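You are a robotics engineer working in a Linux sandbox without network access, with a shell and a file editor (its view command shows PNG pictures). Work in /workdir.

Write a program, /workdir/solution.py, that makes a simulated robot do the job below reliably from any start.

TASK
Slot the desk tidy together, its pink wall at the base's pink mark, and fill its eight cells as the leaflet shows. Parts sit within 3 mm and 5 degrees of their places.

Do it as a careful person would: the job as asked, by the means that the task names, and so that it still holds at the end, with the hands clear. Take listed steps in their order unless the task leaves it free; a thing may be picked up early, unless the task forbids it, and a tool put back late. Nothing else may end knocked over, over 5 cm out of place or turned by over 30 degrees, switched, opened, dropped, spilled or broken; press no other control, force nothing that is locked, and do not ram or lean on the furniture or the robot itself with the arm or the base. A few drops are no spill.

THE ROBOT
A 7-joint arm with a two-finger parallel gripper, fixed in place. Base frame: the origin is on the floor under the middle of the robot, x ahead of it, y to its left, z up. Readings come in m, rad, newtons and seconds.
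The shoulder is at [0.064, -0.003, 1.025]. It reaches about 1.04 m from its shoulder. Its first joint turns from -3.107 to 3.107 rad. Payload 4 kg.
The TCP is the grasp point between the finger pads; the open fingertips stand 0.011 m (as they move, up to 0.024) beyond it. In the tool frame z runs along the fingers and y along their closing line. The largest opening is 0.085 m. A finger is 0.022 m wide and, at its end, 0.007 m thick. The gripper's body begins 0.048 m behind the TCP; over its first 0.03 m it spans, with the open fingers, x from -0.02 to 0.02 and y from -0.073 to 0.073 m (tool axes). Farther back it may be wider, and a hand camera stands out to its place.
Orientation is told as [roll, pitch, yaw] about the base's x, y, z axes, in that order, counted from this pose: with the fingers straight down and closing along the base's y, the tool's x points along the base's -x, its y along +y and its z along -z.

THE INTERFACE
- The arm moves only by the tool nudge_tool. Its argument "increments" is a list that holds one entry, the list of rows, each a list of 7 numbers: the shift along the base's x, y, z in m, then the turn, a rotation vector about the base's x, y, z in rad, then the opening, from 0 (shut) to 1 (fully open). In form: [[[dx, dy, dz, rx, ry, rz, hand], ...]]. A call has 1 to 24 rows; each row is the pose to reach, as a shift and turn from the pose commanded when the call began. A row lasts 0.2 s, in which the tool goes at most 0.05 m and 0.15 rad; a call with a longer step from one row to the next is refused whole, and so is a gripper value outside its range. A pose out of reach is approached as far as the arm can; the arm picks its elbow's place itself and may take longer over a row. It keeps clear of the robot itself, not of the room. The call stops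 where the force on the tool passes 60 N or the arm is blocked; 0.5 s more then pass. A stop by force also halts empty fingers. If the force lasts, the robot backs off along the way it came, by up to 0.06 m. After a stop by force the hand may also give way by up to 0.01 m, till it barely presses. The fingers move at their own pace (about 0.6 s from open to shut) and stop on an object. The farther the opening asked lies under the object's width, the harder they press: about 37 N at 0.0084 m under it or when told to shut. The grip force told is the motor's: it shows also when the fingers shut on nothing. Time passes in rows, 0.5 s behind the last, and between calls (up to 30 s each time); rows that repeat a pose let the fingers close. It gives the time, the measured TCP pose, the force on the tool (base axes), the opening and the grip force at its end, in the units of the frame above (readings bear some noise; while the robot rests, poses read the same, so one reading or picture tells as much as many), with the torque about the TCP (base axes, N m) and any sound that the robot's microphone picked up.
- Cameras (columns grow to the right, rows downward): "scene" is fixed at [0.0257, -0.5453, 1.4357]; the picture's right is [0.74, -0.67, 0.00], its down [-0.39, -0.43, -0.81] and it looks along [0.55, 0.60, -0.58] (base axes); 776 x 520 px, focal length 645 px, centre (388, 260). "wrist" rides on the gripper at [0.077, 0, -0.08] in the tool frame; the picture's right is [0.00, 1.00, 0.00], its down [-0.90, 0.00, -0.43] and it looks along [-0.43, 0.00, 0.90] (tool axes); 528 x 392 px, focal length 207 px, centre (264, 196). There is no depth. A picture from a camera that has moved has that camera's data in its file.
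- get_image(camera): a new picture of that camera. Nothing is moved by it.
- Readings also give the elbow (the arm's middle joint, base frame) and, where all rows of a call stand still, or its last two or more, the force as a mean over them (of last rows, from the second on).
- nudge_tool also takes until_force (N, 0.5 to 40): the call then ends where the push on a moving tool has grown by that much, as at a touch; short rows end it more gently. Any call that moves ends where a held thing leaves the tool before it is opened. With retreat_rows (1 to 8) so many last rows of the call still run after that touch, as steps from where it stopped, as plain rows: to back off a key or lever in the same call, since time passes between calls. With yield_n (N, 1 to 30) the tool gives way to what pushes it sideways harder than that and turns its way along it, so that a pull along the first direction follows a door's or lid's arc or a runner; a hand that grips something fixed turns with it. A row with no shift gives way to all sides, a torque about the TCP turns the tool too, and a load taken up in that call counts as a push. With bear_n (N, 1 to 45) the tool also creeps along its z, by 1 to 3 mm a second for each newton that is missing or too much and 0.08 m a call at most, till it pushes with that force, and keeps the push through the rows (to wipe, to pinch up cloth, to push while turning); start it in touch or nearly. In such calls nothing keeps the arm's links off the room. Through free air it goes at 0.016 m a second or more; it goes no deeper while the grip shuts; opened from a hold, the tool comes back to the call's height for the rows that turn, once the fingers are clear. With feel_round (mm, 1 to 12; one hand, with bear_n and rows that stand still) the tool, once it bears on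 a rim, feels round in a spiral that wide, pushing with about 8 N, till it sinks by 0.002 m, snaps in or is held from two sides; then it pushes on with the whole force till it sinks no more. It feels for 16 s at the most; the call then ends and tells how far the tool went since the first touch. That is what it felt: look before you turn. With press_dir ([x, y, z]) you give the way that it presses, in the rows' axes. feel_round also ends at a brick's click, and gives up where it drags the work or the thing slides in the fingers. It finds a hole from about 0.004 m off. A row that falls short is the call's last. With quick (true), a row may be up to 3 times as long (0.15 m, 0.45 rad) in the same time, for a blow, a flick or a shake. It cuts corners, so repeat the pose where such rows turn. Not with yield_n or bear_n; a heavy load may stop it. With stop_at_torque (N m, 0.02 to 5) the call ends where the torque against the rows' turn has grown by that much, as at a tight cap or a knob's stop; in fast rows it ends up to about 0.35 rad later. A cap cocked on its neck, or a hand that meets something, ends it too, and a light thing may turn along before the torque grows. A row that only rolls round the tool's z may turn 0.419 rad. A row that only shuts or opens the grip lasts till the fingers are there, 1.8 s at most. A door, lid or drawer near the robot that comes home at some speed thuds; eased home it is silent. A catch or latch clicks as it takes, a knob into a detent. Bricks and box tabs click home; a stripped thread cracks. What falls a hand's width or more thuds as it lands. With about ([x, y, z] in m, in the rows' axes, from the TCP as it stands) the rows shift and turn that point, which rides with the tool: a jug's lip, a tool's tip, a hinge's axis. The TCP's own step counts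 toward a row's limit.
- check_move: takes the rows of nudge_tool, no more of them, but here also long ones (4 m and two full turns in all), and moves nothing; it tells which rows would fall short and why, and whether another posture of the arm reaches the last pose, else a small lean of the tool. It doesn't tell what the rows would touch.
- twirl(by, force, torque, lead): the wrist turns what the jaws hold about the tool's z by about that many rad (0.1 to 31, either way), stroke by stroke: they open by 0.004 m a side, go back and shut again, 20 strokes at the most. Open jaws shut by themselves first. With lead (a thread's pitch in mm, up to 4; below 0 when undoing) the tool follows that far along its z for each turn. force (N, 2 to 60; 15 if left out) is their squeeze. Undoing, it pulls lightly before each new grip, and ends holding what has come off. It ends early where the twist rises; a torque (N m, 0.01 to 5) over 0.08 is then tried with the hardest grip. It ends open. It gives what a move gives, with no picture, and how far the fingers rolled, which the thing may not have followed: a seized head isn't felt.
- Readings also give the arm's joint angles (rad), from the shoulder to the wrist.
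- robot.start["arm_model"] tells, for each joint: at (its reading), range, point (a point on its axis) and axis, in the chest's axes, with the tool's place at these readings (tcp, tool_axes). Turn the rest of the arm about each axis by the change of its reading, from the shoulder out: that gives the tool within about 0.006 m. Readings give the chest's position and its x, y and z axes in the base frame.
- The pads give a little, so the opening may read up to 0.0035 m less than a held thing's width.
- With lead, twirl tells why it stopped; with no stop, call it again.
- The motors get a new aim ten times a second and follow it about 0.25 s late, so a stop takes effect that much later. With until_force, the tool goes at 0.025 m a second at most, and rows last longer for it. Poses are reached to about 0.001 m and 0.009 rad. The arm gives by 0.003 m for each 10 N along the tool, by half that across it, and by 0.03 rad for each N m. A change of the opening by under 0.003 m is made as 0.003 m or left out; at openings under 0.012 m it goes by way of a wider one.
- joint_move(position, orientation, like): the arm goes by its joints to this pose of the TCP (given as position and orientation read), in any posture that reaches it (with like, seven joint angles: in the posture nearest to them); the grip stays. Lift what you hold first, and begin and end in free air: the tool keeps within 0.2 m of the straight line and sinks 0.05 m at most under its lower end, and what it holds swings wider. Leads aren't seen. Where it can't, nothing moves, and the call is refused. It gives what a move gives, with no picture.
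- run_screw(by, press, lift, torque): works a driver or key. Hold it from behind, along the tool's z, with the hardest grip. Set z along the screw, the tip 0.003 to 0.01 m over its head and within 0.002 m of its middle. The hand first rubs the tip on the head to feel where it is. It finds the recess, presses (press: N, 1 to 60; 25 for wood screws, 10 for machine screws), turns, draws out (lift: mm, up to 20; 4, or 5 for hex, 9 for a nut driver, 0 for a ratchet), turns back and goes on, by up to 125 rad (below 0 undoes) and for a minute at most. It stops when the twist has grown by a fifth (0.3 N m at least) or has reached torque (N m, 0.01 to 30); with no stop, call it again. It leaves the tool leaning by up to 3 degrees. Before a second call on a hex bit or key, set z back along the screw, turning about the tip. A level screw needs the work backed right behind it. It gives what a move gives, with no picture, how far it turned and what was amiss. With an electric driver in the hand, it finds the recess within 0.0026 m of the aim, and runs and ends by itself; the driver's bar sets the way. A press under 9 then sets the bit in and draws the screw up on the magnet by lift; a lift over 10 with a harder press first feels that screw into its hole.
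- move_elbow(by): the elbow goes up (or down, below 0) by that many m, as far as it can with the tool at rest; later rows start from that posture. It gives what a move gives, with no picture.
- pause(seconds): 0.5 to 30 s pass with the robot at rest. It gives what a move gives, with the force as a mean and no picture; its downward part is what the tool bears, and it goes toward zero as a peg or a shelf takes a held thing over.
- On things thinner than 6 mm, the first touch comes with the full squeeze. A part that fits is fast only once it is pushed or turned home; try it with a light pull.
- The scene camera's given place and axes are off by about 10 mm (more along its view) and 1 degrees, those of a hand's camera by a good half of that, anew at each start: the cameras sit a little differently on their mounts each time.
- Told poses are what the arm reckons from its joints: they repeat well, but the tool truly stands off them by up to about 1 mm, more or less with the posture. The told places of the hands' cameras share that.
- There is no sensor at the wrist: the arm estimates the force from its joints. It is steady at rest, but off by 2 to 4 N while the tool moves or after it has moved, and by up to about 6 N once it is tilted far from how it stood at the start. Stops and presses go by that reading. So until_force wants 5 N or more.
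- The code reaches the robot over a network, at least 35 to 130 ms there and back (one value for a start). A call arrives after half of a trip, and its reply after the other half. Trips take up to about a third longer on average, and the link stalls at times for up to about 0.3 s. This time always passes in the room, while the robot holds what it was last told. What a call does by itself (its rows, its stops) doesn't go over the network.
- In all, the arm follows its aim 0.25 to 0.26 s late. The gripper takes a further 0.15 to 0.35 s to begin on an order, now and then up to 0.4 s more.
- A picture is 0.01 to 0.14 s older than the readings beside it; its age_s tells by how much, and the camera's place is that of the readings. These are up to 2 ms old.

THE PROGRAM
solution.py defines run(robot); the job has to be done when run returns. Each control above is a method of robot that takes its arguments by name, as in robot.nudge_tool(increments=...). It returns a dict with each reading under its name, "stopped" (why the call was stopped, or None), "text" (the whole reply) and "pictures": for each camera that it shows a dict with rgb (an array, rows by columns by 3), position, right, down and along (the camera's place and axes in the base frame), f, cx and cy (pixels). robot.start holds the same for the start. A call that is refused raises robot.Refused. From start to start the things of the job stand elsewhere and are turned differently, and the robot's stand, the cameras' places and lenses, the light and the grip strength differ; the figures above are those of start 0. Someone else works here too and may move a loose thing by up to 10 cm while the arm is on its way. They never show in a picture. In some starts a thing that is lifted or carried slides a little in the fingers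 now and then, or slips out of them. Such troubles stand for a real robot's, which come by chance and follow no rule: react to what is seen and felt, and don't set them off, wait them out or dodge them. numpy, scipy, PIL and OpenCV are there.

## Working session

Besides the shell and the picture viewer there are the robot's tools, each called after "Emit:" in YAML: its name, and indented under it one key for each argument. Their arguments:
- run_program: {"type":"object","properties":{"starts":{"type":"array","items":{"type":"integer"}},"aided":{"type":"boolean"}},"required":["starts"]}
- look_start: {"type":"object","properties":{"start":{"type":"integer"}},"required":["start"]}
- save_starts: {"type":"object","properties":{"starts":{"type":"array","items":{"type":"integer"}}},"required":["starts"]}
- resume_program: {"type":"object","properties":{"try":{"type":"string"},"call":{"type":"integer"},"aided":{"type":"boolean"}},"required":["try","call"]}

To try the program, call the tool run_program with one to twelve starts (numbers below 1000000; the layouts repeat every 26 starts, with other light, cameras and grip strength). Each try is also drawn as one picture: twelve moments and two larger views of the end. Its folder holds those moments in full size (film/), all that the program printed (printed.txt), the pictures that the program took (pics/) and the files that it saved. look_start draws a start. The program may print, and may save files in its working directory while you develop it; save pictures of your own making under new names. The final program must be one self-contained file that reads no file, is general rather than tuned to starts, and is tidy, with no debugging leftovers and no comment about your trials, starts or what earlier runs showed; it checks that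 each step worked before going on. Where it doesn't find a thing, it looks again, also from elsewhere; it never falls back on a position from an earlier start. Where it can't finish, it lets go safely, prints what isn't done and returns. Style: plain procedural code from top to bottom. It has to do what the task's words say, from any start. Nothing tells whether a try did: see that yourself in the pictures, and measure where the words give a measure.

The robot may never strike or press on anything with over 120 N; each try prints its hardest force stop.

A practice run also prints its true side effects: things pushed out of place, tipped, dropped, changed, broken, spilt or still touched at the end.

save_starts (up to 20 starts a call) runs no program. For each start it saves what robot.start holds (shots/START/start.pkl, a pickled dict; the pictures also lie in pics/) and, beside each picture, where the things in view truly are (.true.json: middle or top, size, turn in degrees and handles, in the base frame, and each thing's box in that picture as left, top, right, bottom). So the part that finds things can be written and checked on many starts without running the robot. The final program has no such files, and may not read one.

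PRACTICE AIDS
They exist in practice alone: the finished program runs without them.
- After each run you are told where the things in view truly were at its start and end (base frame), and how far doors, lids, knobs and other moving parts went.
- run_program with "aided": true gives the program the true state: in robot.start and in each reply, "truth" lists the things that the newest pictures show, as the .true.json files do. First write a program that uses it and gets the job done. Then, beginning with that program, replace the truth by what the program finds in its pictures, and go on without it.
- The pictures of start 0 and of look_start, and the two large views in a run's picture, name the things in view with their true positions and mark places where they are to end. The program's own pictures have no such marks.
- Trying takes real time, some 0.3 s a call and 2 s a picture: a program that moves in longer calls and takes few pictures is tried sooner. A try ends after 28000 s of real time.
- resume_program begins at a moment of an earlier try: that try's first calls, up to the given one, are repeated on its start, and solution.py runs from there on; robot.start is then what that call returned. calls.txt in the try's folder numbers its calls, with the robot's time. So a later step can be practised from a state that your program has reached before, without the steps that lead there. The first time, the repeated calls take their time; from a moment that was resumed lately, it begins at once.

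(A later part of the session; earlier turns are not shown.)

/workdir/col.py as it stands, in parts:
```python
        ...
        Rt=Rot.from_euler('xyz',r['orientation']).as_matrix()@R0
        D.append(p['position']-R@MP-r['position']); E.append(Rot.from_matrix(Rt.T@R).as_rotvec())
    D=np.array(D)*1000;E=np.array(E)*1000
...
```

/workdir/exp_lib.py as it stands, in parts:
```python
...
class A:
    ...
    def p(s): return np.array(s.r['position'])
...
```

View /workdir/v/m.png

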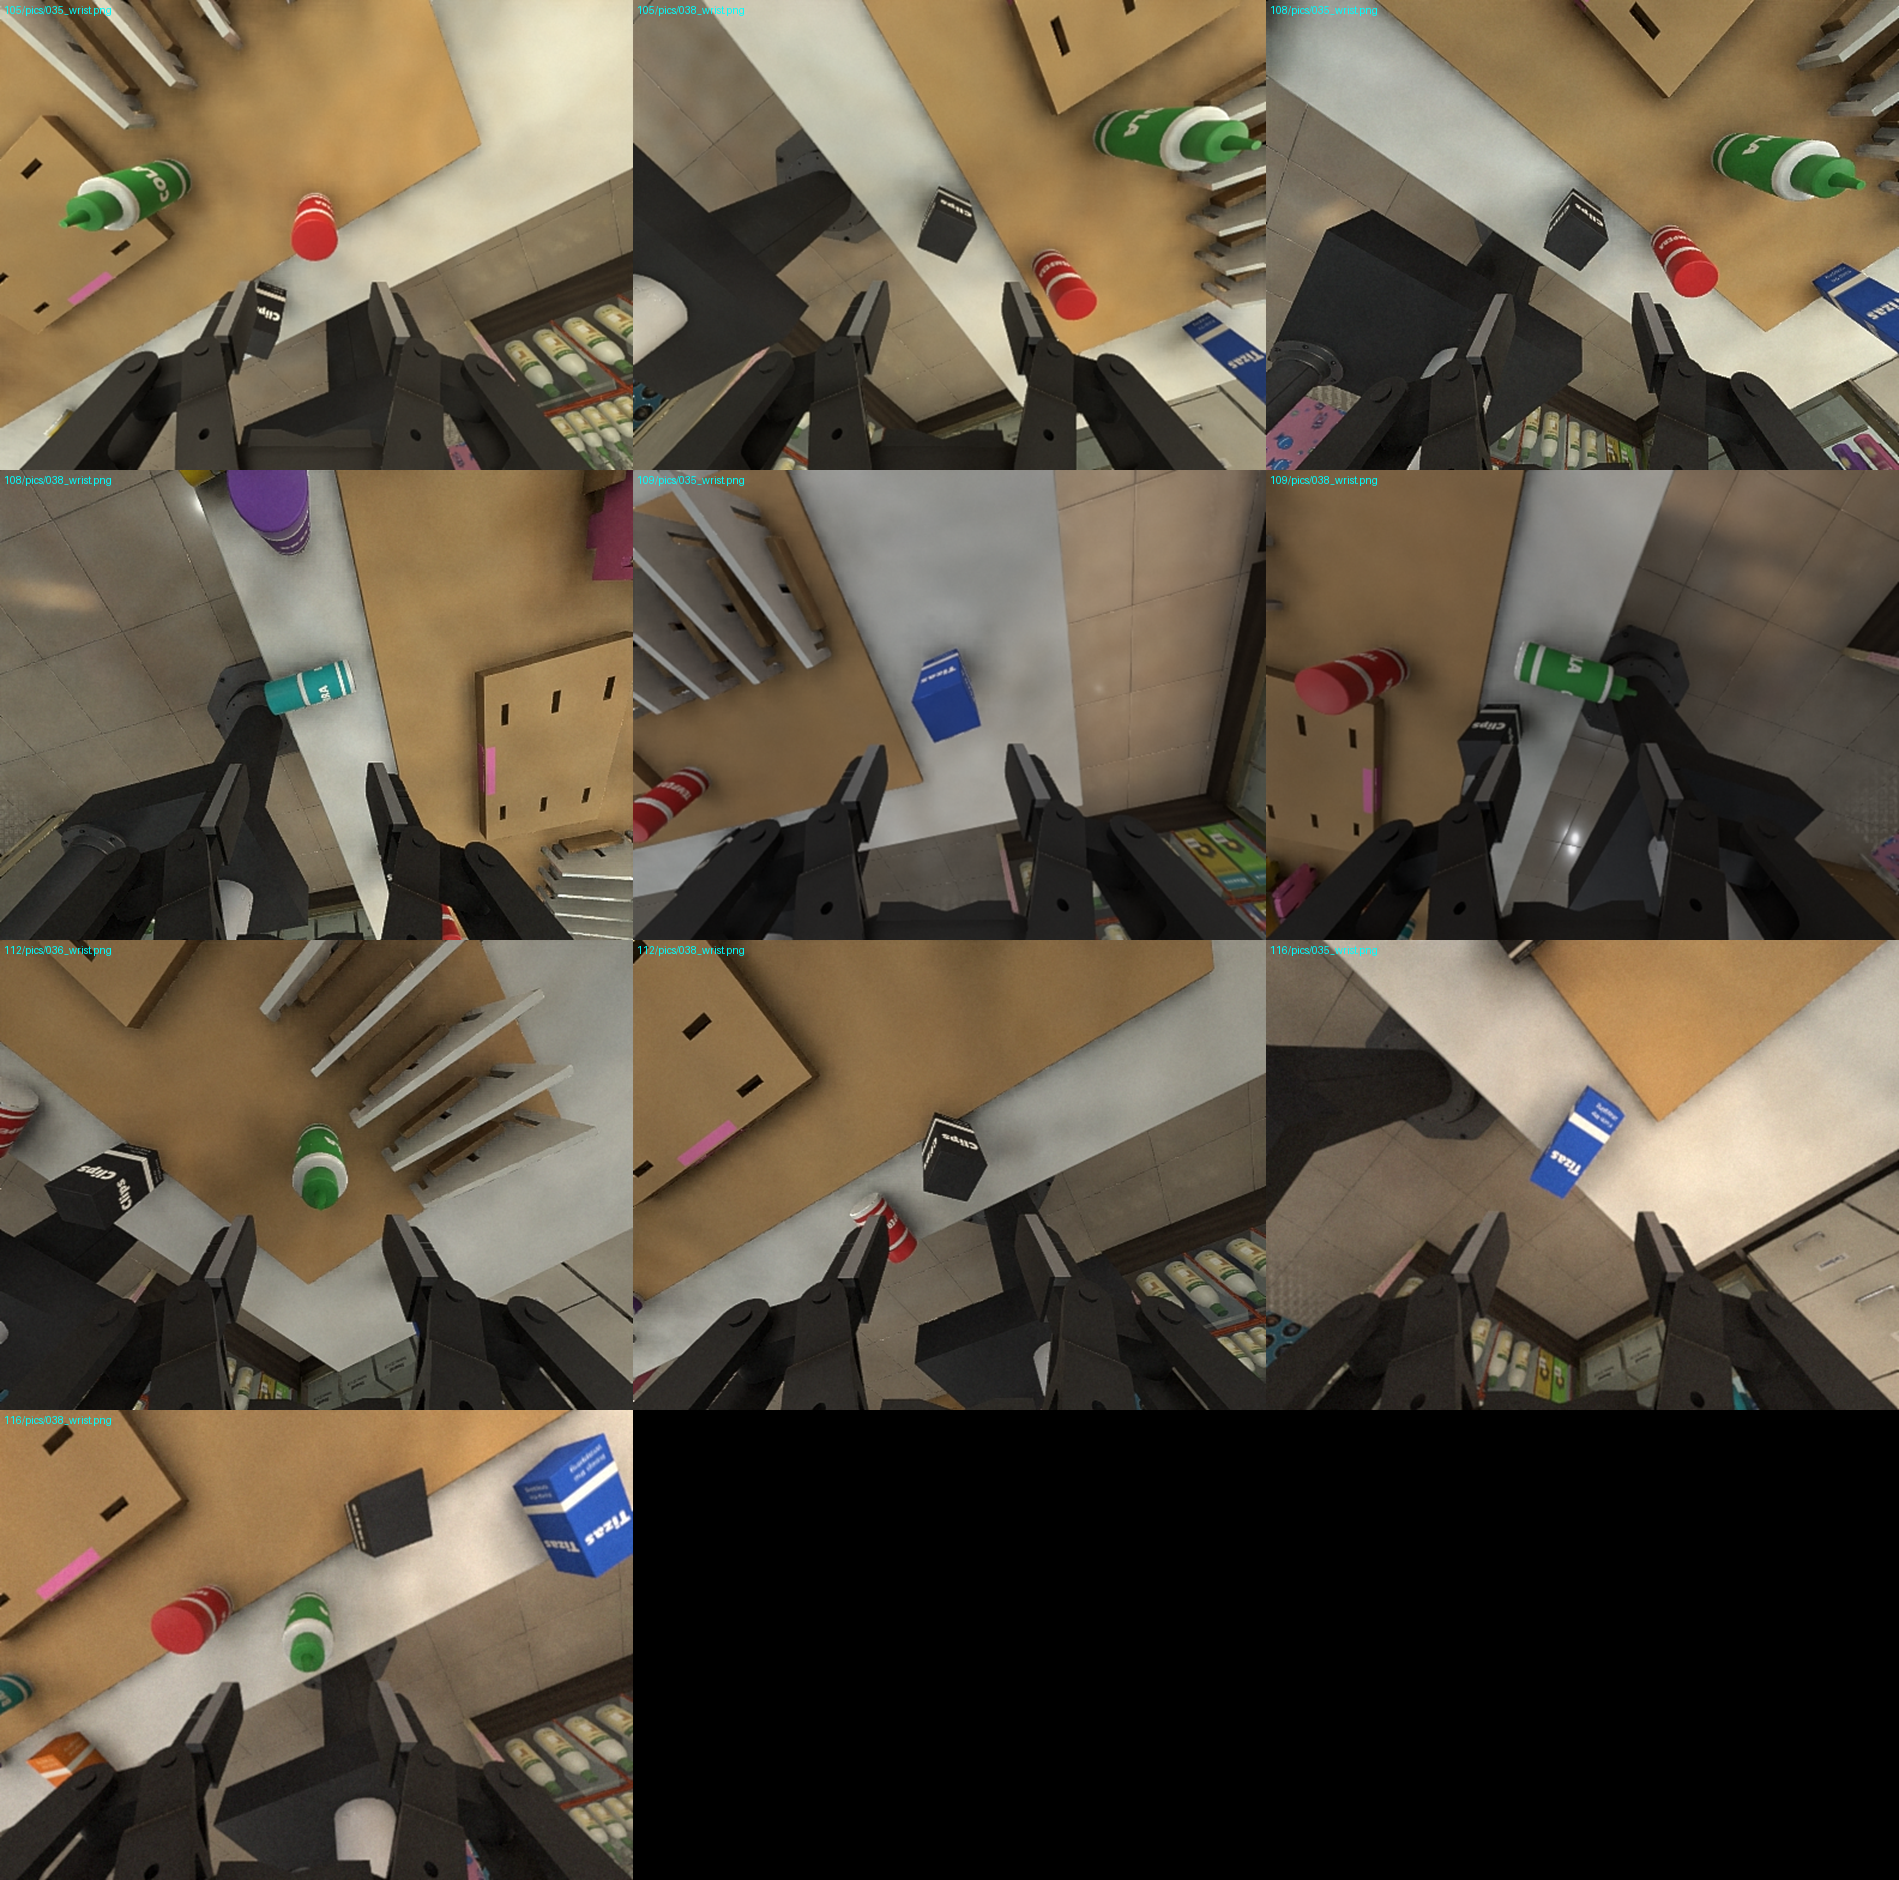

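```bash
mkdir -p /workdir/src && cd /workdir && cat > src/a_shapes.py <<'E'
"""Slots the desk tidy together and fills it as the leaflet shows, guided by the wrist camera.

Every thing is modelled as a few convex, coloured pieces. The same models serve to find the things in the
pictures and to keep the hand clear of them. Poses are 4 x 4 matrices in m, shapes are given in mm.
"""
import itertools
from types import SimpleNamespace

import cv2
import numpy as np
from scipy.ndimage import map_coordinates
from scipy.spatial import ConvexHull
from scipy.spatial.transform import Rotation

MM = 0.001


# ---------------------------------------------------------------- poses

def pose(position=(0, 0, 0), rotation=np.eye(3)):
    matrix = np.eye(4)
    matrix[:3, :3], matrix[:3, 3] = rotation, position
    return matrix


def shift(x, y, z):
    return pose((x, y, z))


def turn(axis, degrees):
    c, s = np.cos(np.radians(degrees)), np.sin(np.radians(degrees))
    i, j = {'x': (1, 2), 'y': (2, 0), 'z': (0, 1)}[axis]
    matrix = np.eye(4)
    matrix[i, i], matrix[i, j], matrix[j, i], matrix[j, j] = c, -s, s, c
    return matrix


def twist(six):
    """The pose for a shift and a rotation vector."""
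    return pose(six[:3], Rotation.from_rotvec(six[3:]).as_matrix())


def untwist(matrix):
    return np.r_[matrix[:3, 3], Rotation.from_matrix(matrix[:3, :3]).as_rotvec()]


def inverse(matrix):
    return pose(-matrix[:3, 3] @ matrix[:3, :3], matrix[:3, :3].T)


def apply(matrix, points):
    return points @ matrix[:3, :3].T + matrix[:3, 3]


def unit(vectors):
    return vectors / (np.linalg.norm(vectors, axis=-1, keepdims=True) + 1e-12)


def heading(vector):
    return np.degrees(np.arctan2(vector[1], vector[0]))


def tilt(vector):
    """Degrees between a unit vector and straight up."""
    return np.degrees(np.arccos(np.clip(vector[2], -1, 1)))


DOWN = turn('y', 180)


# ---------------------------------------------------------------- shapes

def piece(colour, corners):
    corners = np.array(list(corners), float) * MM
    planes = np.unique(np.round(ConvexHull(corners).equations, 6), axis=0)
    return SimpleNamespace(colour=colour, corners=corners, planes=planes)


def block(colour, x, y, z):
    return piece(colour, itertools.product(x, y, z))


def drum(colour, *rings):
    """A round piece through rings of (radius, height)."""
    angles = np.linspace(0, 2 * np.pi, 24, endpoint=False)
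    return piece(colour, [(r * np.cos(a), r * np.sin(a), z) for r, z in rings for a in angles])


def board(colour, outline):
    return piece(colour, [(x, y, z) for x, z in outline for y in (-3, 3)])


def thing(name, kind, colour, pieces, **more):
    corners = np.vstack([p.corners for p in pieces])
    middle = (corners.min(0) + corners.max(0)) / 2
    return SimpleNamespace(name=name, kind=kind, colour=colour, pieces=pieces, corners=corners, middle=middle,
                           radius=np.linalg.norm(corners - middle, axis=1).max(), top=corners[:, 2].max(),
                           planes=np.vstack([p.planes for p in pieces]),
                           firsts=np.cumsum([0] + [len(p.planes) for p in pieces[:-1]]),
                           pose=None, seat=None, placed=False, **more)


def make_base():
    """Origin in the middle of the top face, the pink mark towards -x."""
    slots = [block('hole', (x - 3.25, x + 3.25), (y - 12.4, y + 12.4), (0, 0.02))
             for x in (-48, 0, 48) for y in (-72, 72)]
    return thing('base', 'base', 'wood', [block('wood', (-68, 68), (-120, 120), (-15, 0)),
                                          block('pink', (-67.5, -60.5), (-30, 30), (0, 0.02))] + slots)


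def make_long_wall(colour, height):
    """Origin in the middle of the edge that rests on the base, x along the wall."""
    half, pieces = height / 2, []
    pieces.append(board(colour, [(-108, 0), (108, 0), (108, half), (-108, half)]))
    ends = [-108] + [x + side for x in (-96, -48, 0, 48, 96) for side in (-3.35, 3.35)] + [108]
    for a, b in zip(ends[::2], ends[1::2]):
        pieces.append(board(colour, [(a, half), (b, half), (b, height - 2.5), (b - 2.5, height),
                                     (a + 2.5, height), (a, height - 2.5)]))
    for x in (-72, 72):
        pieces.append(board(colour, [(x - 12, 0), (x + 12, 0), (x + 12, -7.5), (x + 10.5, -9),
                                     (x - 10.5, -9), (x - 12, -7.5)]))
    return thing(colour + ' wall', 'long', colour, pieces, width=6 * MM)


def make_cross_wall(number):
    """Origin in the middle of the lower edge, the tall end towards +x."""
    ends = [-60, -51.35, -44.65, -3.35, 3.35, 44.65, 51.35, 60]
    pieces = [board('white', [(a, foot), (b, foot), (b, 52 + b / 4), (a, 52 + a / 4)])
              for a, b, foot in zip(ends, ends[1:], (0, 20, 0, 26, 0, 32, 0))]
    return thing(f'cross wall {number}', 'cross', 'white', pieces, width=6 * MM)


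def make_item(name, kind, width, bands, extra=()):
    """Origin in the middle of the foot. Bands are (colour, upper end) from the foot upwards."""
    half, pieces, low = width / 2, [], 0
    for colour, high in bands:
        pieces.append(block(colour, (-half, half), (-half, half), (low, high)) if kind == 'box'
                      else drum(colour, (half, low), (half, high)))
        low = high
    return thing(name, kind, name.split()[0], pieces + list(extra), width=width * MM, body=low * MM)


def make_box(name, height):
    colour = name.split()[0]
    return make_item(name, 'box', 36, [(colour, 0.3 * height), ('white', 0.38 * height), (colour, height)])


def make_tube(name, width, height):
    colour = name.split()[0]
    return make_item(name, 'tube', width, [('white', 4), (colour, 9), ('white', 12), (colour, 0.65 * height),
                                           ('white', 0.7 * height), (colour, height)])


def make_bottle(name):
    return make_item(name, 'tube', 36, [('white', 4), ('green', 9), ('white', 12), ('green', 76), ('white', 82)],
                     [drum('green', (10, 82), (10, 100)), drum('green', (3, 100), (2, 115))])


def make_hand(opening):
    """The fingers and the hand in the tool frame, for an opening in m."""
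    h = opening / MM / 2
    tip = np.sqrt(57.5 ** 2 - (h - 5.7) ** 2) - 33
    knuckle = (55.5 + h * 0.153, -64 - h * 0.54)
    pieces = []
    for s in (-1, 1):
        pieces.append(block('hand', (-11, 11), (s * h, s * (h + 7)), (tip - 37.5, tip)))
        pieces.append(block('hand', (-7.5, 7.5), (s * h, s * (h + 13.5)), (tip - 40, tip - 6)))
        pieces.append(block('hand', (-13.5, 13.5), (s * h, s * (h + 32)), (tip - 58, tip - 38)))
        for x, a, b in ((13.5, (h + 25, tip - 46), knuckle), (19.5, (h + 7.5, tip - 45), (13.2, -77.5))):
            pieces.append(piece('hand', [(u, s * (y + dy), z + dz) for u in (-x, x) for y, z in (a, b)
                                         for dy, dz in ((-7, 0), (7, 0), (0, -7), (0, 7))]))
    pieces.append(block('hand', (-30, 30), (-43, 43), (-90, -60)))
    return thing('hand', 'hand', 'hand', pieces, tip=tip * MM)


def distances(one, points):
    """How far at least each point lies outside the thing."""
    local = apply(inverse(one.pose), points)
    return np.maximum.reduceat(local @ one.planes[:, :3].T + one.planes[:, 3], one.firsts, axis=1).min(1)


def cast(things, origin, rays):
    """For each unit ray: how far it goes, and the thing and the colour that it meets first."""
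    depth = np.full(len(rays), np.inf)
    names, colours = np.full(len(rays), '', object), np.full(len(rays), '', object)
    for one in things:
        centre = apply(one.pose, one.middle) - origin
        near = np.flatnonzero(centre @ centre - (rays @ centre) ** 2 < one.radius ** 2)
        if not len(near):
            continue
        height = one.planes[:, :3] @ apply(inverse(one.pose), origin) + one.planes[:, 3]
        rate = rays[near] @ (one.pose[:3, :3] @ one.planes[:, :3].T) + 1e-12
        crossing = -height / rate
        enter = np.maximum.reduceat(np.where(rate < 0, crossing, 0), one.firsts, axis=1)
        leave = np.minimum.reduceat(np.where(rate > 0, crossing, np.inf), one.firsts, axis=1)
        enter[enter >= leave] = np.inf
        first, hit = enter.argmin(1), enter.min(1)
        nearer = hit < depth[near]
        depth[near[nearer]], names[near[nearer]] = hit[nearer], one.name
        colours[near[nearer]] = np.array([p.colour for p in one.pieces], object)[first[nearer]]
    return depth, names, colours
E
cat > src/b_vision.py <<'E'


# ---------------------------------------------------------------- pictures

MOUNT = shift(0.077, 0, -0.08) @ turn('y', -25.5) @ turn('z', 90)
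WOOD = np.array([150., 115., 72.])
# colour: (hue, its tolerance, least saturation)
HUES = {'red': (0, 9, 0.55), 'orange': (21, 6, 0.68), 'wood': (33, 6, 0.35), 'yellow': (49, 8, 0.6),
        'green': (122, 28, 0.35), 'teal': (180, 20, 0.35), 'blue': (224, 18, 0.4), 'purple': (272, 22, 0.35),
        'pink': (330, 16, 0.3)}


def ramp(values, low, high):
    return np.clip((values - low) / (high - low), 0, 1)


def make_view(picture, opening):
    """A wrist picture with the tool pose that it was taken from."""
    axes = Rotation.from_matrix(np.column_stack([picture[k] for k in ('right', 'down', 'along')])).as_matrix()
    return SimpleNamespace(rgb=picture['rgb'], f=picture['f'], centre=np.array([picture['cx'], picture['cy']]) - 0.5,
                           told=pose(picture['position'], axes) @ inverse(MOUNT), opening=opening, maps={})


def tool_of(w, view):
    return pose(-w.offset) @ view.told


def camera_of(w, view):
    return tool_of(w, view) @ w.mount


def to_pixels(view, local):
    """Pixels for points in the camera's frame."""
    return local[..., :2] / np.maximum(local[..., 2:], 1e-3) * view.f + view.centre


def project(w, view, points):
    return to_pixels(view, apply(inverse(camera_of(w, view)), points))


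def rays_of(view, camera, pixels):
    return unit(np.column_stack([(pixels - view.centre) / view.f, np.ones(len(pixels))])) @ camera[:3, :3].T


def sample(image, pixels):
    return map_coordinates(image, [pixels[..., 1], pixels[..., 0]], order=1, mode='constant')


def shade(w, view, colour):
    """How much each pixel is of a colour, from 0 to 1; 'free' is what the hand doesn't hide."""
    if colour in view.maps:
        return view.maps[colour]
    if colour == 'free':
        hidden = np.zeros(view.rgb.shape[:2], np.uint8)
        for part in make_hand(view.opening).pieces:
            pixels = to_pixels(view, apply(inverse(w.mount), part.corners))
            cv2.fillConvexPoly(hidden, cv2.convexHull(np.round(pixels).astype(np.int32)), 1)
        result = 1.0 - cv2.dilate(hidden, np.ones((9, 9), np.uint8))
    elif colour == 'rgb':
        result = view.rgb * w.balance
    elif colour == 'hsv':
        result = cv2.cvtColor(cv2.GaussianBlur(shade(w, view, 'rgb'), (0, 0), 0.6) / 255, cv2.COLOR_RGB2HSV)
    else:
        hue, saturation, value = np.moveaxis(shade(w, view, 'hsv'), 2, 0)
        if colour == 'hole':
            around = cv2.morphologyEx(value, cv2.MORPH_CLOSE, np.ones((27, 27), np.uint8))
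            result = ramp(1 - value / (around + 0.01), 0.15, 0.55)
        elif colour == 'white':
            result = ramp(saturation, 0.4, 0.2) * ramp(value, 0.2, 0.35)
        elif colour == 'black':
            result = ramp(saturation, 0.5, 0.3) * ramp(value, 0.36, 0.26)
        else:
            middle, tolerance, least = HUES[colour]
            off = np.abs((hue - middle + 180) % 360 - 180)
            result = (ramp(off, 1.4 * tolerance, 0.8 * tolerance) * ramp(saturation, least - 0.1, least + 0.05)
                      * ramp(value, 0.06, 0.12))
    view.maps[colour] = result.astype(np.float32)
    return view.maps[colour]


# ---------------------------------------------------------------- fitting models to pictures

def outline(w, view, group, others):
    """Points on the borders of the group's pieces that should show in the view.

    Gives the points, their pixels, the outward directions in the picture and the pieces' colours.
    """
    camera = camera_of(w, view)
    points, ahead, colours = [], [], []
    for one in group:
        to_camera = inverse(camera) @ one.pose
        for part in one.pieces:
            local = apply(to_camera, part.corners)
            if part.colour == 'wood' or local[:, 2].min() < 0.01:
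                continue
            pixels = to_pixels(view, local)
            ring = cv2.convexHull(pixels.astype(np.float32), returnPoints=False).ravel()
            lengths = np.linalg.norm(pixels[np.roll(ring, -1)] - pixels[ring], axis=1)
            marks = np.r_[0, np.cumsum(lengths)]
            along = np.linspace(0, marks[-1], int(np.clip(marks[-1] / 3, 8, 120)), endpoint=False) + 0.5
            edge = np.clip(np.searchsorted(marks, along) - 1, 0, len(ring) - 1)
            a, b = part.corners[ring[edge]], part.corners[np.roll(ring, -1)[edge]]
            spot = a + (b - a) * np.clip((along - marks[edge]) / (lengths[edge] + 1e-9), 0, 1)[:, None]
            points.append(apply(one.pose, spot))
            ahead.append(apply(one.pose, spot + unit(b - a) * 1e-4))
            colours += [part.colour] * len(spot)
    if not points:
        return np.zeros((0, 3)), np.zeros((0, 2)), np.zeros((0, 2)), np.zeros(0, object)
    points, colours = np.vstack(points), np.array(colours, object)
    pixels = project(w, view, points)
    normals = unit(project(w, view, np.vstack(ahead)) - pixels) @ np.array([[0, -1], [1, 0]])
    free = shade(w, view, 'free')
    keep = np.flatnonzero(np.minimum(sample(free, pixels + 3 * normals), sample(free, pixels - 3 * normals)) > 0.99)
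    points, pixels, normals, colours = points[keep], pixels[keep], normals[keep], colours[keep]
    scene, origin = group + others, camera[:3, 3]
    depth, _, inside = cast(scene, origin, rays_of(view, camera, pixels - 0.3 * normals))
    beyond, _, outside = cast(scene, origin, rays_of(view, camera, pixels + 2 * normals))
    reach = np.linalg.norm(points - origin, axis=1)
    keep = (inside == colours) & (outside != colours) & (depth > reach - 0.006) & (beyond > reach - 0.012)
    return points[keep], pixels[keep], normals[keep], colours[keep]


def find_edges(w, view, pixels, normals, colours, span):
    """Looks across each border for the step from its colour to another. Gives the offsets and the steps' sizes."""
    steps = np.arange(-span - 3, span + 3.01, 0.5)
    track = pixels[:, None] + steps[None, :, None] * normals[:, None]
    rgb = shade(w, view, 'rgb')
    profile = np.stack([sample(rgb[..., k], track) for k in range(3)], -1)
    match = np.zeros(track.shape[:2])
    for colour in set(colours):
        match[colours == colour] = sample(shade(w, view, colour), track[colours == colour])
    free = sample(shade(w, view, 'free'), track) > 0.99
    slope = np.linalg.norm(profile[:, 5:-3] - profile[:, 3:-5], axis=2)
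    drop = np.clip(match[:, :-8] - match[:, 8:], 0, 1) * free[:, :-8] * free[:, 8:]
    steps = steps[4:-4]
    merit = np.minimum(slope, 25 + 0.1 * slope) * drop * np.exp(-0.5 * (steps / (span + 1)) ** 2)
    rows, best = np.arange(len(pixels)), merit.argmax(1)
    close = np.abs(steps[None] - steps[best][:, None]) <= 1.0
    best = (slope * close).argmax(1)
    close = np.abs(steps[None] - steps[best][:, None]) <= 1.5
    weight = np.clip(slope - 0.6 * slope[rows, best][:, None], 0, None) * close + 1e-9
    return (weight * steps).sum(1) / weight.sum(1), drop[rows, best] * ramp(slope[rows, best], 4, 10)


def edge_equations(w, view, group, others, span):
    """Per border point: the point, how its pixel moves outwards as it moves, the offset found and its weight."""
    points, pixels, normals, colours = outline(w, view, group, others)
    if not len(points):
        return points, points, np.zeros(0), np.zeros(0)
    offsets, sizes = find_edges(w, view, pixels, normals, colours, span)
    camera = camera_of(w, view)
    local = apply(inverse(camera), points)
    inwards = -(normals * local[:, :2]).sum(1) / local[:, 2]
    gradient = np.column_stack([normals, inwards]) * (view.f / local[:, 2:]) @ camera[:3, :3].T
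    return points, gradient, offsets, ramp(sizes, 0.2, 0.5)


def motion_rows(frame, points, gradient):
    """How the pixels move with a twist of the points in this frame."""
    local, along = apply(inverse(frame), points), gradient @ frame[:3, :3]
    return np.hstack([along, np.cross(local, along)])


def solve(rows, offsets, weights, drift, slack, scale):
    """Robust least squares step. The unknowns have drifted from where they are expected within their slack."""
    step = np.zeros(len(slack))
    for width in (4 * scale, 2 * scale, scale, scale, scale):
        robust = weights / (1 + ((rows @ step - offsets) / width) ** 2)
        scaled = rows * slack
        step = slack * np.linalg.solve(scaled.T @ (scaled * robust[:, None]) + np.eye(len(slack)),
                                       scaled.T @ (robust * offsets) - drift / slack)
    return step


def slack_of(x=0.0, y=0.0, z=0.0, roll=0.0, pitch=0.0, yaw=0.0):
    """How far a fit may expect to move, in mm and degrees."""
    return np.r_[np.array([x, y, z]) * MM, np.radians([roll, pitch, yaw])] + 1e-7


def fit(w, views, group, others, slack, spans=(6, 4, 3, 2), frame=None):
    """Moves the group as one body onto the edges in the views. Gives the share of its borders that is found."""
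    frame = pose(apply(group[0].pose, group[0].middle)) if frame is None else frame
    starts, total, found = [one.pose for one in group], np.eye(4), 0.0
    for span in spans:
        parts = [edge_equations(w, view, group, others, span) for view in views]
        points, gradient, offsets, weights = (np.concatenate(p) for p in zip(*parts))
        if weights.sum() < 8:
            return 0.0
        rows = motion_rows(frame @ total, points, gradient)
        step = solve(rows, offsets, weights, untwist(total), slack, 0.25 * span)
        total = total @ twist(step)
        for one, start in zip(group, starts):
            one.pose = frame @ total @ inverse(frame) @ start
        found = (weights * (np.abs(rows @ step - offsets) < 1.0)).sum() / (len(weights) + 5)
    return found


def calibrate(w, views, base, spans):
    """Fits the camera's place on the hand together with the base's pose. Gives the share of borders found."""
    frame, first, total, found = base.pose, w.mount, np.zeros(12), 0.0
    slack = np.r_[slack_of(30, 30, 10, yaw=10), slack_of(10, 10, 10, 1.5, 1.5, 1.5)]
    for span in spans:
        parts = []
        for view in views:
            points, gradient, offsets, weights = edge_equations(w, view, [base], [], span)
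            parts.append((np.hstack([motion_rows(base.pose, points, gradient),
                                     -motion_rows(camera_of(w, view), points, gradient)]), offsets, weights))
        rows, offsets, weights = (np.concatenate(p) for p in zip(*parts))
        step = solve(rows, offsets, weights, total, slack, 0.25 * span)
        total += step
        base.pose, w.mount = frame @ twist(total[:6]), first @ twist(total[6:])
        found = (weights * (np.abs(rows @ step - offsets) < 1.0)).sum() / (len(weights) + 5)
    for view in views:
        view.maps.pop('free', None)
    return found


def balance_colours(w, views, base):
    """Sets the colour gains so that the base's bare top looks as wood does under white light."""
    spots = apply(base.pose, np.array(list(itertools.product((-0.024, 0, 0.024), (-0.04, -0.02, 0, 0.02, 0.04), [0]))))
    seen = []
    for view in views:
        pixels = project(w, view, spots)
        pixels = pixels[sample(shade(w, view, 'free'), pixels) > 0.99]
        seen.append(np.column_stack([sample(view.rgb[..., k].astype(float), pixels) for k in range(3)]))
        view.maps.clear()
    w.balance = WOOD / np.median(np.vstack(seen), axis=0)


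# ---------------------------------------------------------------- searching the table

CELL = 2 * MM
GRID = np.stack(np.meshgrid(np.arange(0.15, 0.95, CELL), np.arange(-0.65, 0.85, CELL), indexing='ij'), -1)


def layer(w, views, colours, height):
    """A map of the table at one height: how well the views agree on these colours, and how many see the spot."""
    spots = np.dstack([GRID, np.full(GRID.shape[:2], height)])
    total, count = np.zeros((2,) + GRID.shape[:2], np.float32)
    for view in views:
        pixels = project(w, view, spots).astype(np.float32)
        free = cv2.remap(shade(w, view, 'free'), pixels, None, cv2.INTER_LINEAR)
        total += free * cv2.remap(sum(shade(w, view, c) for c in colours), pixels, None, cv2.INTER_LINEAR)
        count += free
    return total / np.maximum(count, 0.5), count


def stamp(corners_list, placing, size):
    """The top view of some pieces as a small picture in the table's grid."""
    picture = np.zeros((size * 4, size * 4), np.uint8)
    for corners in corners_list:
        spots = apply(placing, corners)[:, 1::-1] / CELL * 4 + size * 2 - 0.5
        cv2.fillConvexPoly(picture, cv2.convexHull(np.round(spots).astype(np.int32)), 255)
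    return cv2.resize(picture, (size, size), interpolation=cv2.INTER_AREA).astype(np.float32) / 255


def propose(evidence, corners_list, rest, yaws, count, rim=4):
    """The likeliest poses at which a footprint, resting so, fills the evidence and has none around it."""
    size = 2 * int(max(np.linalg.norm(apply(rest, c)[:, :2], axis=1).max() for c in corners_list) / CELL + rim) + 3
    best, best_yaw = np.full(evidence.shape, -1.0, np.float32), np.zeros(evidence.shape)
    for yaw in yaws:
        inside = stamp(corners_list, turn('z', yaw) @ rest, size)
        around = cv2.dilate(inside, np.ones((2 * rim + 1,) * 2)) - cv2.dilate(inside, np.ones((3, 3)))
        score = cv2.filter2D(evidence, -1, inside / inside.sum() - around / around.sum(), borderType=cv2.BORDER_CONSTANT)
        best_yaw[score > best] = yaw
        best = np.maximum(best, score)
    peaks = np.argwhere((best == cv2.dilate(best, np.ones((15, 15)))) & (best > 0.12))
    peaks = sorted(map(tuple, peaks), key=lambda at: -best[at])[:count]
    return [shift(*GRID[at], 0) @ turn('z', best_yaw[at]) @ rest for at in peaks]


def find_base(w, views, base, height):
    """Finds the bare base by its six slots and its mark."""
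    evidence = layer(w, views, ('hole', 'pink'), height)[0]
    tried = []
    for guess in propose(evidence, [p.corners for p in base.pieces[1:]], shift(0, 0, height), range(0, 360, 3), 4):
        base.pose = guess
        tried.append((fit(w, views, [base], [], slack_of(20, 20, 15, 1, 1, 10)), base.pose))
    found, base.pose = max(tried, key=lambda t: t[0], default=(0, None))
    return found
E
cat > dev.py <<'E'
import pickle,glob,time,sys,os
import numpy as np,cv2
np.set_printoptions(suppress=True,precision=2,linewidth=190)
SRC=''.join(open(f).read() for f in sorted(glob.glob('/workdir/src/*.py')))
open('/workdir/sol.py','w').write(SRC)
from sol import *
def truths(t): return t['things'] if isinstance(t,dict) else t
def load(d):
    L=pickle.load(open(d+'/log.pkl','rb'))
    V=[make_view(p,r['grip_width']) for c,p,r,t in L if c=='wrist']
    off=np.mean([v.told[:3,3]-l[2]['position'] for v,l in zip(V,[l for l in L if l[0]=='wrist'])],0)
    w=SimpleNamespace(offset=off,mount=MOUNT.copy(),balance=np.ones(3))
    T={}
    for l in L:
        for t in truths(l[3]): T[t['name']+(str(round(t['centre'][1],2)) if 'cross' in t['name'] else '')]=t
    return w,V,T
def draw(w,view,group,others=[],sc=2,span=2):
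    im=np.clip(shade(w,view,'rgb'),0,255).astype(np.uint8); im=cv2.resize(im,None,fx=sc,fy=sc,interpolation=cv2.INTER_CUBIC)
    fr=cv2.resize(shade(w,view,'free'),None,fx=sc,fy=sc); im[(fr>0.2)&(fr<0.8)]=(255,255,0)
    for g in group:
        P,px,n,c=outline(w,view,[g],[o for o in group+others if o is not g])
        if not len(P): continue
        o,s=find_edges(w,view,px,n,c,span)
        for q,oo,ss in zip(px,o,s):
            cv2.circle(im,tuple(np.round((q+.5)*sc-.5).astype(int).tolist()),1 if sc>2 else 0,(0,255,255) if ss>0.35 and abs(oo)<1 else (255,0,0),-1)
    return im
def save(ims,cols=2,name='v/m.png'):
    h=max(i.shape[0] for i in ims); wd=max(i.shape[1] for i in ims); W=np.zeros((h*((len(ims)+cols-1)//cols),wd*cols,3),np.uint8)
    for k,i in enumerate(ims): W[k//cols*h:k//cols*h+i.shape[0],k%cols*wd:k%cols*wd+i.shape[1]]=i
    cv2.imwrite('/workdir/'+name,W[...,::-1])
E
cat > t1.py <<'E'
from dev import *
C={}
for d in sorted(glob.glob('runs/011_*')):
    w,V,T=load(d); base=make_base(); t0=time.time()
    pk=T['long pink wall']['centre']; b=np.array([pk[0]-0.025,pk[1]-0.285,0.761])
    f=find_base(w,V[:1],base,0.761); t1=time.time()-t0
    print(d[-3:],round(f,2),(base.pose[:3,3]-b)*1000,round(heading(base.pose[:,0]),2),round(t1,1))
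    base.pose=shift(*base.pose[:2,3],0.761)@turn('z',heading(base.pose[:,0]))
    balance_colours(w,V[:1],base)
    for n in range(2,7):
        f=calibrate(w,V[:n],base,(12,8,4,3,2))
    f=calibrate(w,V[:6],base,(2,2))
    print('   ',round(f,2),(base.pose[:3,3]-b)*1000,round(heading(base.pose[:,0]),2),untwist(inverse(MOUNT)@w.mount)*1000,round(time.time()-t0,1))
    balance_colours(w,V[:6],base); P=base.pose; E=[]
    for v in V[:6]:
        base.pose=P; f=fit(w,[v],[base],[],slack_of(5,5,5,yaw=3),(2,2)); E.append(np.r_[untwist(inverse(P)@base.pose)[[0,1,2,5]]*1000,f])
    base.pose=P; print('   ',*E)
    C[d]=(w,P)
pickle.dump(C,open('cal.pkl','wb'))
save([draw(w,v,[base],sc=2) for v in V[:4]])
E
python3 t1.py
```

```text
104 0.82 [ 7.85 -1.73  2.25] 0.39 1.3
    0.85 [-0.39  1.2   0.47] 0.21 [-0.62  5.    4.92 -4.5  -7.29 -0.14] 1.7
    [-0.    0.25 -0.24 -0.44  0.82] [ 0.1  -0.01  0.08 -0.39  0.84] [-0.07  0.02 -0.12  0.53  0.81] [ 0.   -0.02 -0.02  0.59  0.84] [-0.07  0.18 -0.06 -0.6   0.81] [ 0.02 -0.2   0.07 -0.2   0.82]
105 0.8 [-10.18   1.13  -5.71] -0.6 1.3
    0.85 [-0.47  0.96  0.18] 0.39 [ -0.44  -4.57  -8.52   3.16   9.82 -15.22] 1.7
    [ 0.06  0.18 -0.06  0.68  0.8 ] [ 0.09  0.13  0.05 -0.08  0.84] [ 0.02 -0.62  0.37  0.64  0.83] [-0.04 -0.01 -0.07  0.32  0.83] [-0.31  0.36 -0.22  0.4   0.81] [ 0.13 -0.11  0.22  0.08  0.83]
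108 0.8 [-12.15   7.24   0.98] 0.43 1.2
    0.85 [-0.02 -0.7  -0.43] 0.01 [ 4.58 -8.83 -4.16  4.95  5.35  9.27] 1.6
    [-0.02  0.24  0.11  0.16  0.8 ] [0.09 0.   0.38 0.46 0.84] [ 0.   -0.31 -0.13  0.3   0.83] [-0.03  0.03 -0.08 -0.02  0.84] [-0.11  0.3  -0.24 -0.74  0.78] [ 0.1   0.06  0.12 -0.15  0.83]
109 0.78 [-1.89  4.57 -3.23] 0.41 1.2
    0.84 [-0.29  0.12 -0.05] -0.02 [ 0.67  0.66 -1.96  4.48  7.39  9.01] 1.6
    [ 0.04 -0.22 -0.22  1.47  0.79] [-0.15 -0.07 -0.3  -0.61  0.84] [-0.06  0.12  0.1   1.21  0.81] [ 0.07 -0.11  0.08 -0.    0.8 ] [0.08 0.17 0.17 0.06 0.81] [-0.03 -0.04 -0.16 -0.35  0.8 ]
112 0.81 [4.19 0.6  5.71] 0.09 1.3
    0.85 [ 0.08  0.3  -0.13] 0.11 [-1.98  0.61  6.67 -1.62  4.64  2.86] 1.7
    [ 0.06  0.09 -0.22 -0.79  0.81] [-0.08 -0.02  0.09 -0.32  0.85] [ 0.03 -0.14  0.35  0.9   0.83] [-0.06  0.04 -0.22 -0.28  0.83] [ 0.03 -0.05  0.09  0.58  0.82] [ 0.01  0.13  0.06 -0.68  0.81]
114 0.78 [-6.93 -0.52 -0.84] -0.53 1.2
    0.85 [ 0.02 -0.07  0.27] -0.17 [-0.02 -2.09 -0.97 11.19  1.68 -3.88] 1.6
    [-0.04 -0.15 -0.26 -2.09  0.81] [-0.12 -0.14  0.18  0.82  0.85] [-0.02  0.05 -0.24  0.22  0.82] [ 0.06 -0.01  0.07  0.33  0.83] [ 0.11  0.06  0.09 -0.48  0.81] [-0.01  0.11 -0.03 -0.01  0.83]
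116 0.8 [4.18 8.4  3.45] -0.02 1.3
    0.84 [-0.4   0.92  0.03] -0.01 [4.17 2.84 6.12 1.31 8.14 2.32] 1.7
    [ 0.01 -0.13 -0.47  1.19  0.8 ] [0.06 0.01 0.15 0.14 0.82] [-0.14  0.07 -0.38  0.93  0.83] [0.02 0.02 0.   0.14 0.82] [-0.06  0.37 -0.17 -0.7   0.81] [-0.01 -0.42 -0.07 -0.22  0.8 ]
117 0.81 [7.95 1.2  6.76] 0.38 1.3
    0.85 [ 0.08 -0.38 -0.07] -0.06 [ 1.79  0.45  8.86 -9.36 -3.95  6.81] 1.7
    [ 0.04  0.01 -0.66 -0.2   0.81] [-0.04  0.03  0.19 -0.17  0.84] [-0.03 -0.04 -0.11  0.43  0.82] [ 0.01 -0.01 -0.   -0.13  0.83] [ 0.02  0.07 -0.25  0.97  0.82] [ 0.01  0.03  0.09 -0.09  0.82]
```

```bash
cd /workdir && cat >> dev.py <<'E'
def kit():
    return [make_bottle('green bottle'),make_box('orange box',100),make_tube('purple tube',36,100),make_box('blue box',94),
            make_tube('red pot',36,72),make_box('black box',72),make_tube('yellow pot',36,72),make_tube('teal stick',33,82)]
def true_scene(T,P):
    S=[]; b=make_base(); b.pose=P; S.append(b)
    for c,h in (('pink',40),('yellow',52),('teal',64)):
        t=T[f'long {c} wall']; o=make_long_wall(c,h); o.pose=shift(*t['centre'][:2],0.755)@turn('z',90); S.append(o)
    for k,(n,t) in enumerate([(n,t) for n,t in T.items() if 'cross' in n]):
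        o=make_cross_wall(k); o.pose=shift(*t['centre'][:2],0.746); S.append(o)
    for o in kit():
        t=[t for n,t in T.items() if n.split()[0]==o.colour and 'wall' not in n][0]; o.true=t
        if t['foot_top_z'][1]-t['foot_top_z'][0]<0.05:
            o.lying=True; o.pose=shift(*t['centre'])@turn('z',t['yaw']+90)@turn('y',90)@shift(0,0,-o.top/2)
        else: o.lying=False; o.pose=shift(*t['centre'])@turn('z',t['yaw'])@shift(0,0,-o.top/2)
        S.append(o)
    return S
E
cat > t2.py <<'E'
from dev import *
C=pickle.load(open('cal.pkl','rb')); ims=[]
for d in sorted(glob.glob('runs/011_*')):
    _,V,T=load(d); w,P=C[d]; S=true_scene(T,P)
    for o in S[9:]:
        if o.lying or o.true['tilt']>3: print(d[-3:],o.true)
    if d[-3:] in('104','108'): ims+=[draw(w,V[k],S[1:],S[:1]) for k in (6,10,13)]
save(ims,2)
print([ (o.true['name'],o.true['size']) for o in S[9:]])
E
python3 t2.py
```

```text
104 {'name': 'blue chalk box', 'centre': [0.572, -0.343, 0.758], 'size': [0.036, 0.036, 0.094], 'yaw': 86.0, 'tilt': 90, 'foot_top_z': [0.74, 0.776]}
104 {'name': 'yellow poster paint pot', 'centre': [0.413, 0.331, 0.758], 'size': [0.036, 0.036, 0.072], 'yaw': -85.0, 'tilt': 89, 'foot_top_z': [0.733, 0.782]}
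105 {'name': 'yellow poster paint pot', 'centre': [0.408, 0.333, 0.758], 'size': [0.036, 0.036, 0.072], 'yaw': -83.0, 'tilt': 89, 'foot_top_z': [0.732, 0.783]}
108 {'name': 'yellow poster paint pot', 'centre': [0.308, 0.505, 0.758], 'size': [0.036, 0.036, 0.072], 'yaw': 91.0, 'tilt': 89, 'foot_top_z': [0.737, 0.779]}
108 {'name': 'teal glue stick', 'centre': [0.308, 0.316, 0.756], 'size': [0.033, 0.033, 0.082], 'yaw': 89.0, 'tilt': 89, 'foot_top_z': [0.732, 0.78]}
109 {'name': 'green glue bottle', 'centre': [0.286, -0.202, 0.758], 'size': [0.036, 0.036, 0.115], 'yaw': 93.0, 'tilt': 90, 'foot_top_z': [0.737, 0.778]}
112 {'name': 'red poster paint pot', 'centre': [0.416, 0.082, 0.758], 'size': [0.036, 0.036, 0.072], 'yaw': 86.0, 'tilt': 89, 'foot_top_z': [0.737, 0.779]}
112 {'name': 'black clip box', 'centre': [0.461, -0.025, 0.78], 'size': [0.036, 0.036, 0.072], 'yaw': -141.0, 'tilt': 11, 'foot_top_z': [0.74, 0.82]}
114 {'name': 'black clip box', 'centre': [0.466, -0.183, 0.781], 'size': [0.036, 0.036, 0.072], 'yaw': -138.0, 'tilt': 13, 'foot_top_z': [0.74, 0.822]}
116 {'name': 'orange crayon box', 'centre': [0.355, 0.258, 0.758], 'size': [0.036, 0.036, 0.1], 'yaw': -103.0, 'tilt': 90, 'foot_top_z': [0.74, 0.776]}
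116 {'name': 'blue chalk box', 'centre': [0.357, -0.319, 0.758], 'size': [0.036, 0.036, 0.094], 'yaw': -169.0, 'tilt': 90, 'foot_top_z': [0.74, 0.776]}
117 {'name': 'purple glitter tube', 'centre': [0.369, 0.402, 0.758], 'size': [0.036, 0.036, 0.1], 'yaw': 88.0, 'tilt': 90, 'foot_top_z': [0.733, 0.782]}
[('green glue bottle', [0.036, 0.036, 0.115]), ('orange crayon box', [0.036, 0.036, 0.1]), ('purple glitter tube', [0.036, 0.036, 0.1]), ('blue chalk box', [0.036, 0.036, 0.094]), ('red poster paint pot', [0.036, 0.036, 0.072]), ('black clip box', [0.036, 0.036, 0.072]), ('yellow poster paint pot', [0.036, 0.036, 0.072]), ('teal glue stick', [0.033, 0.033, 0.082])]
```

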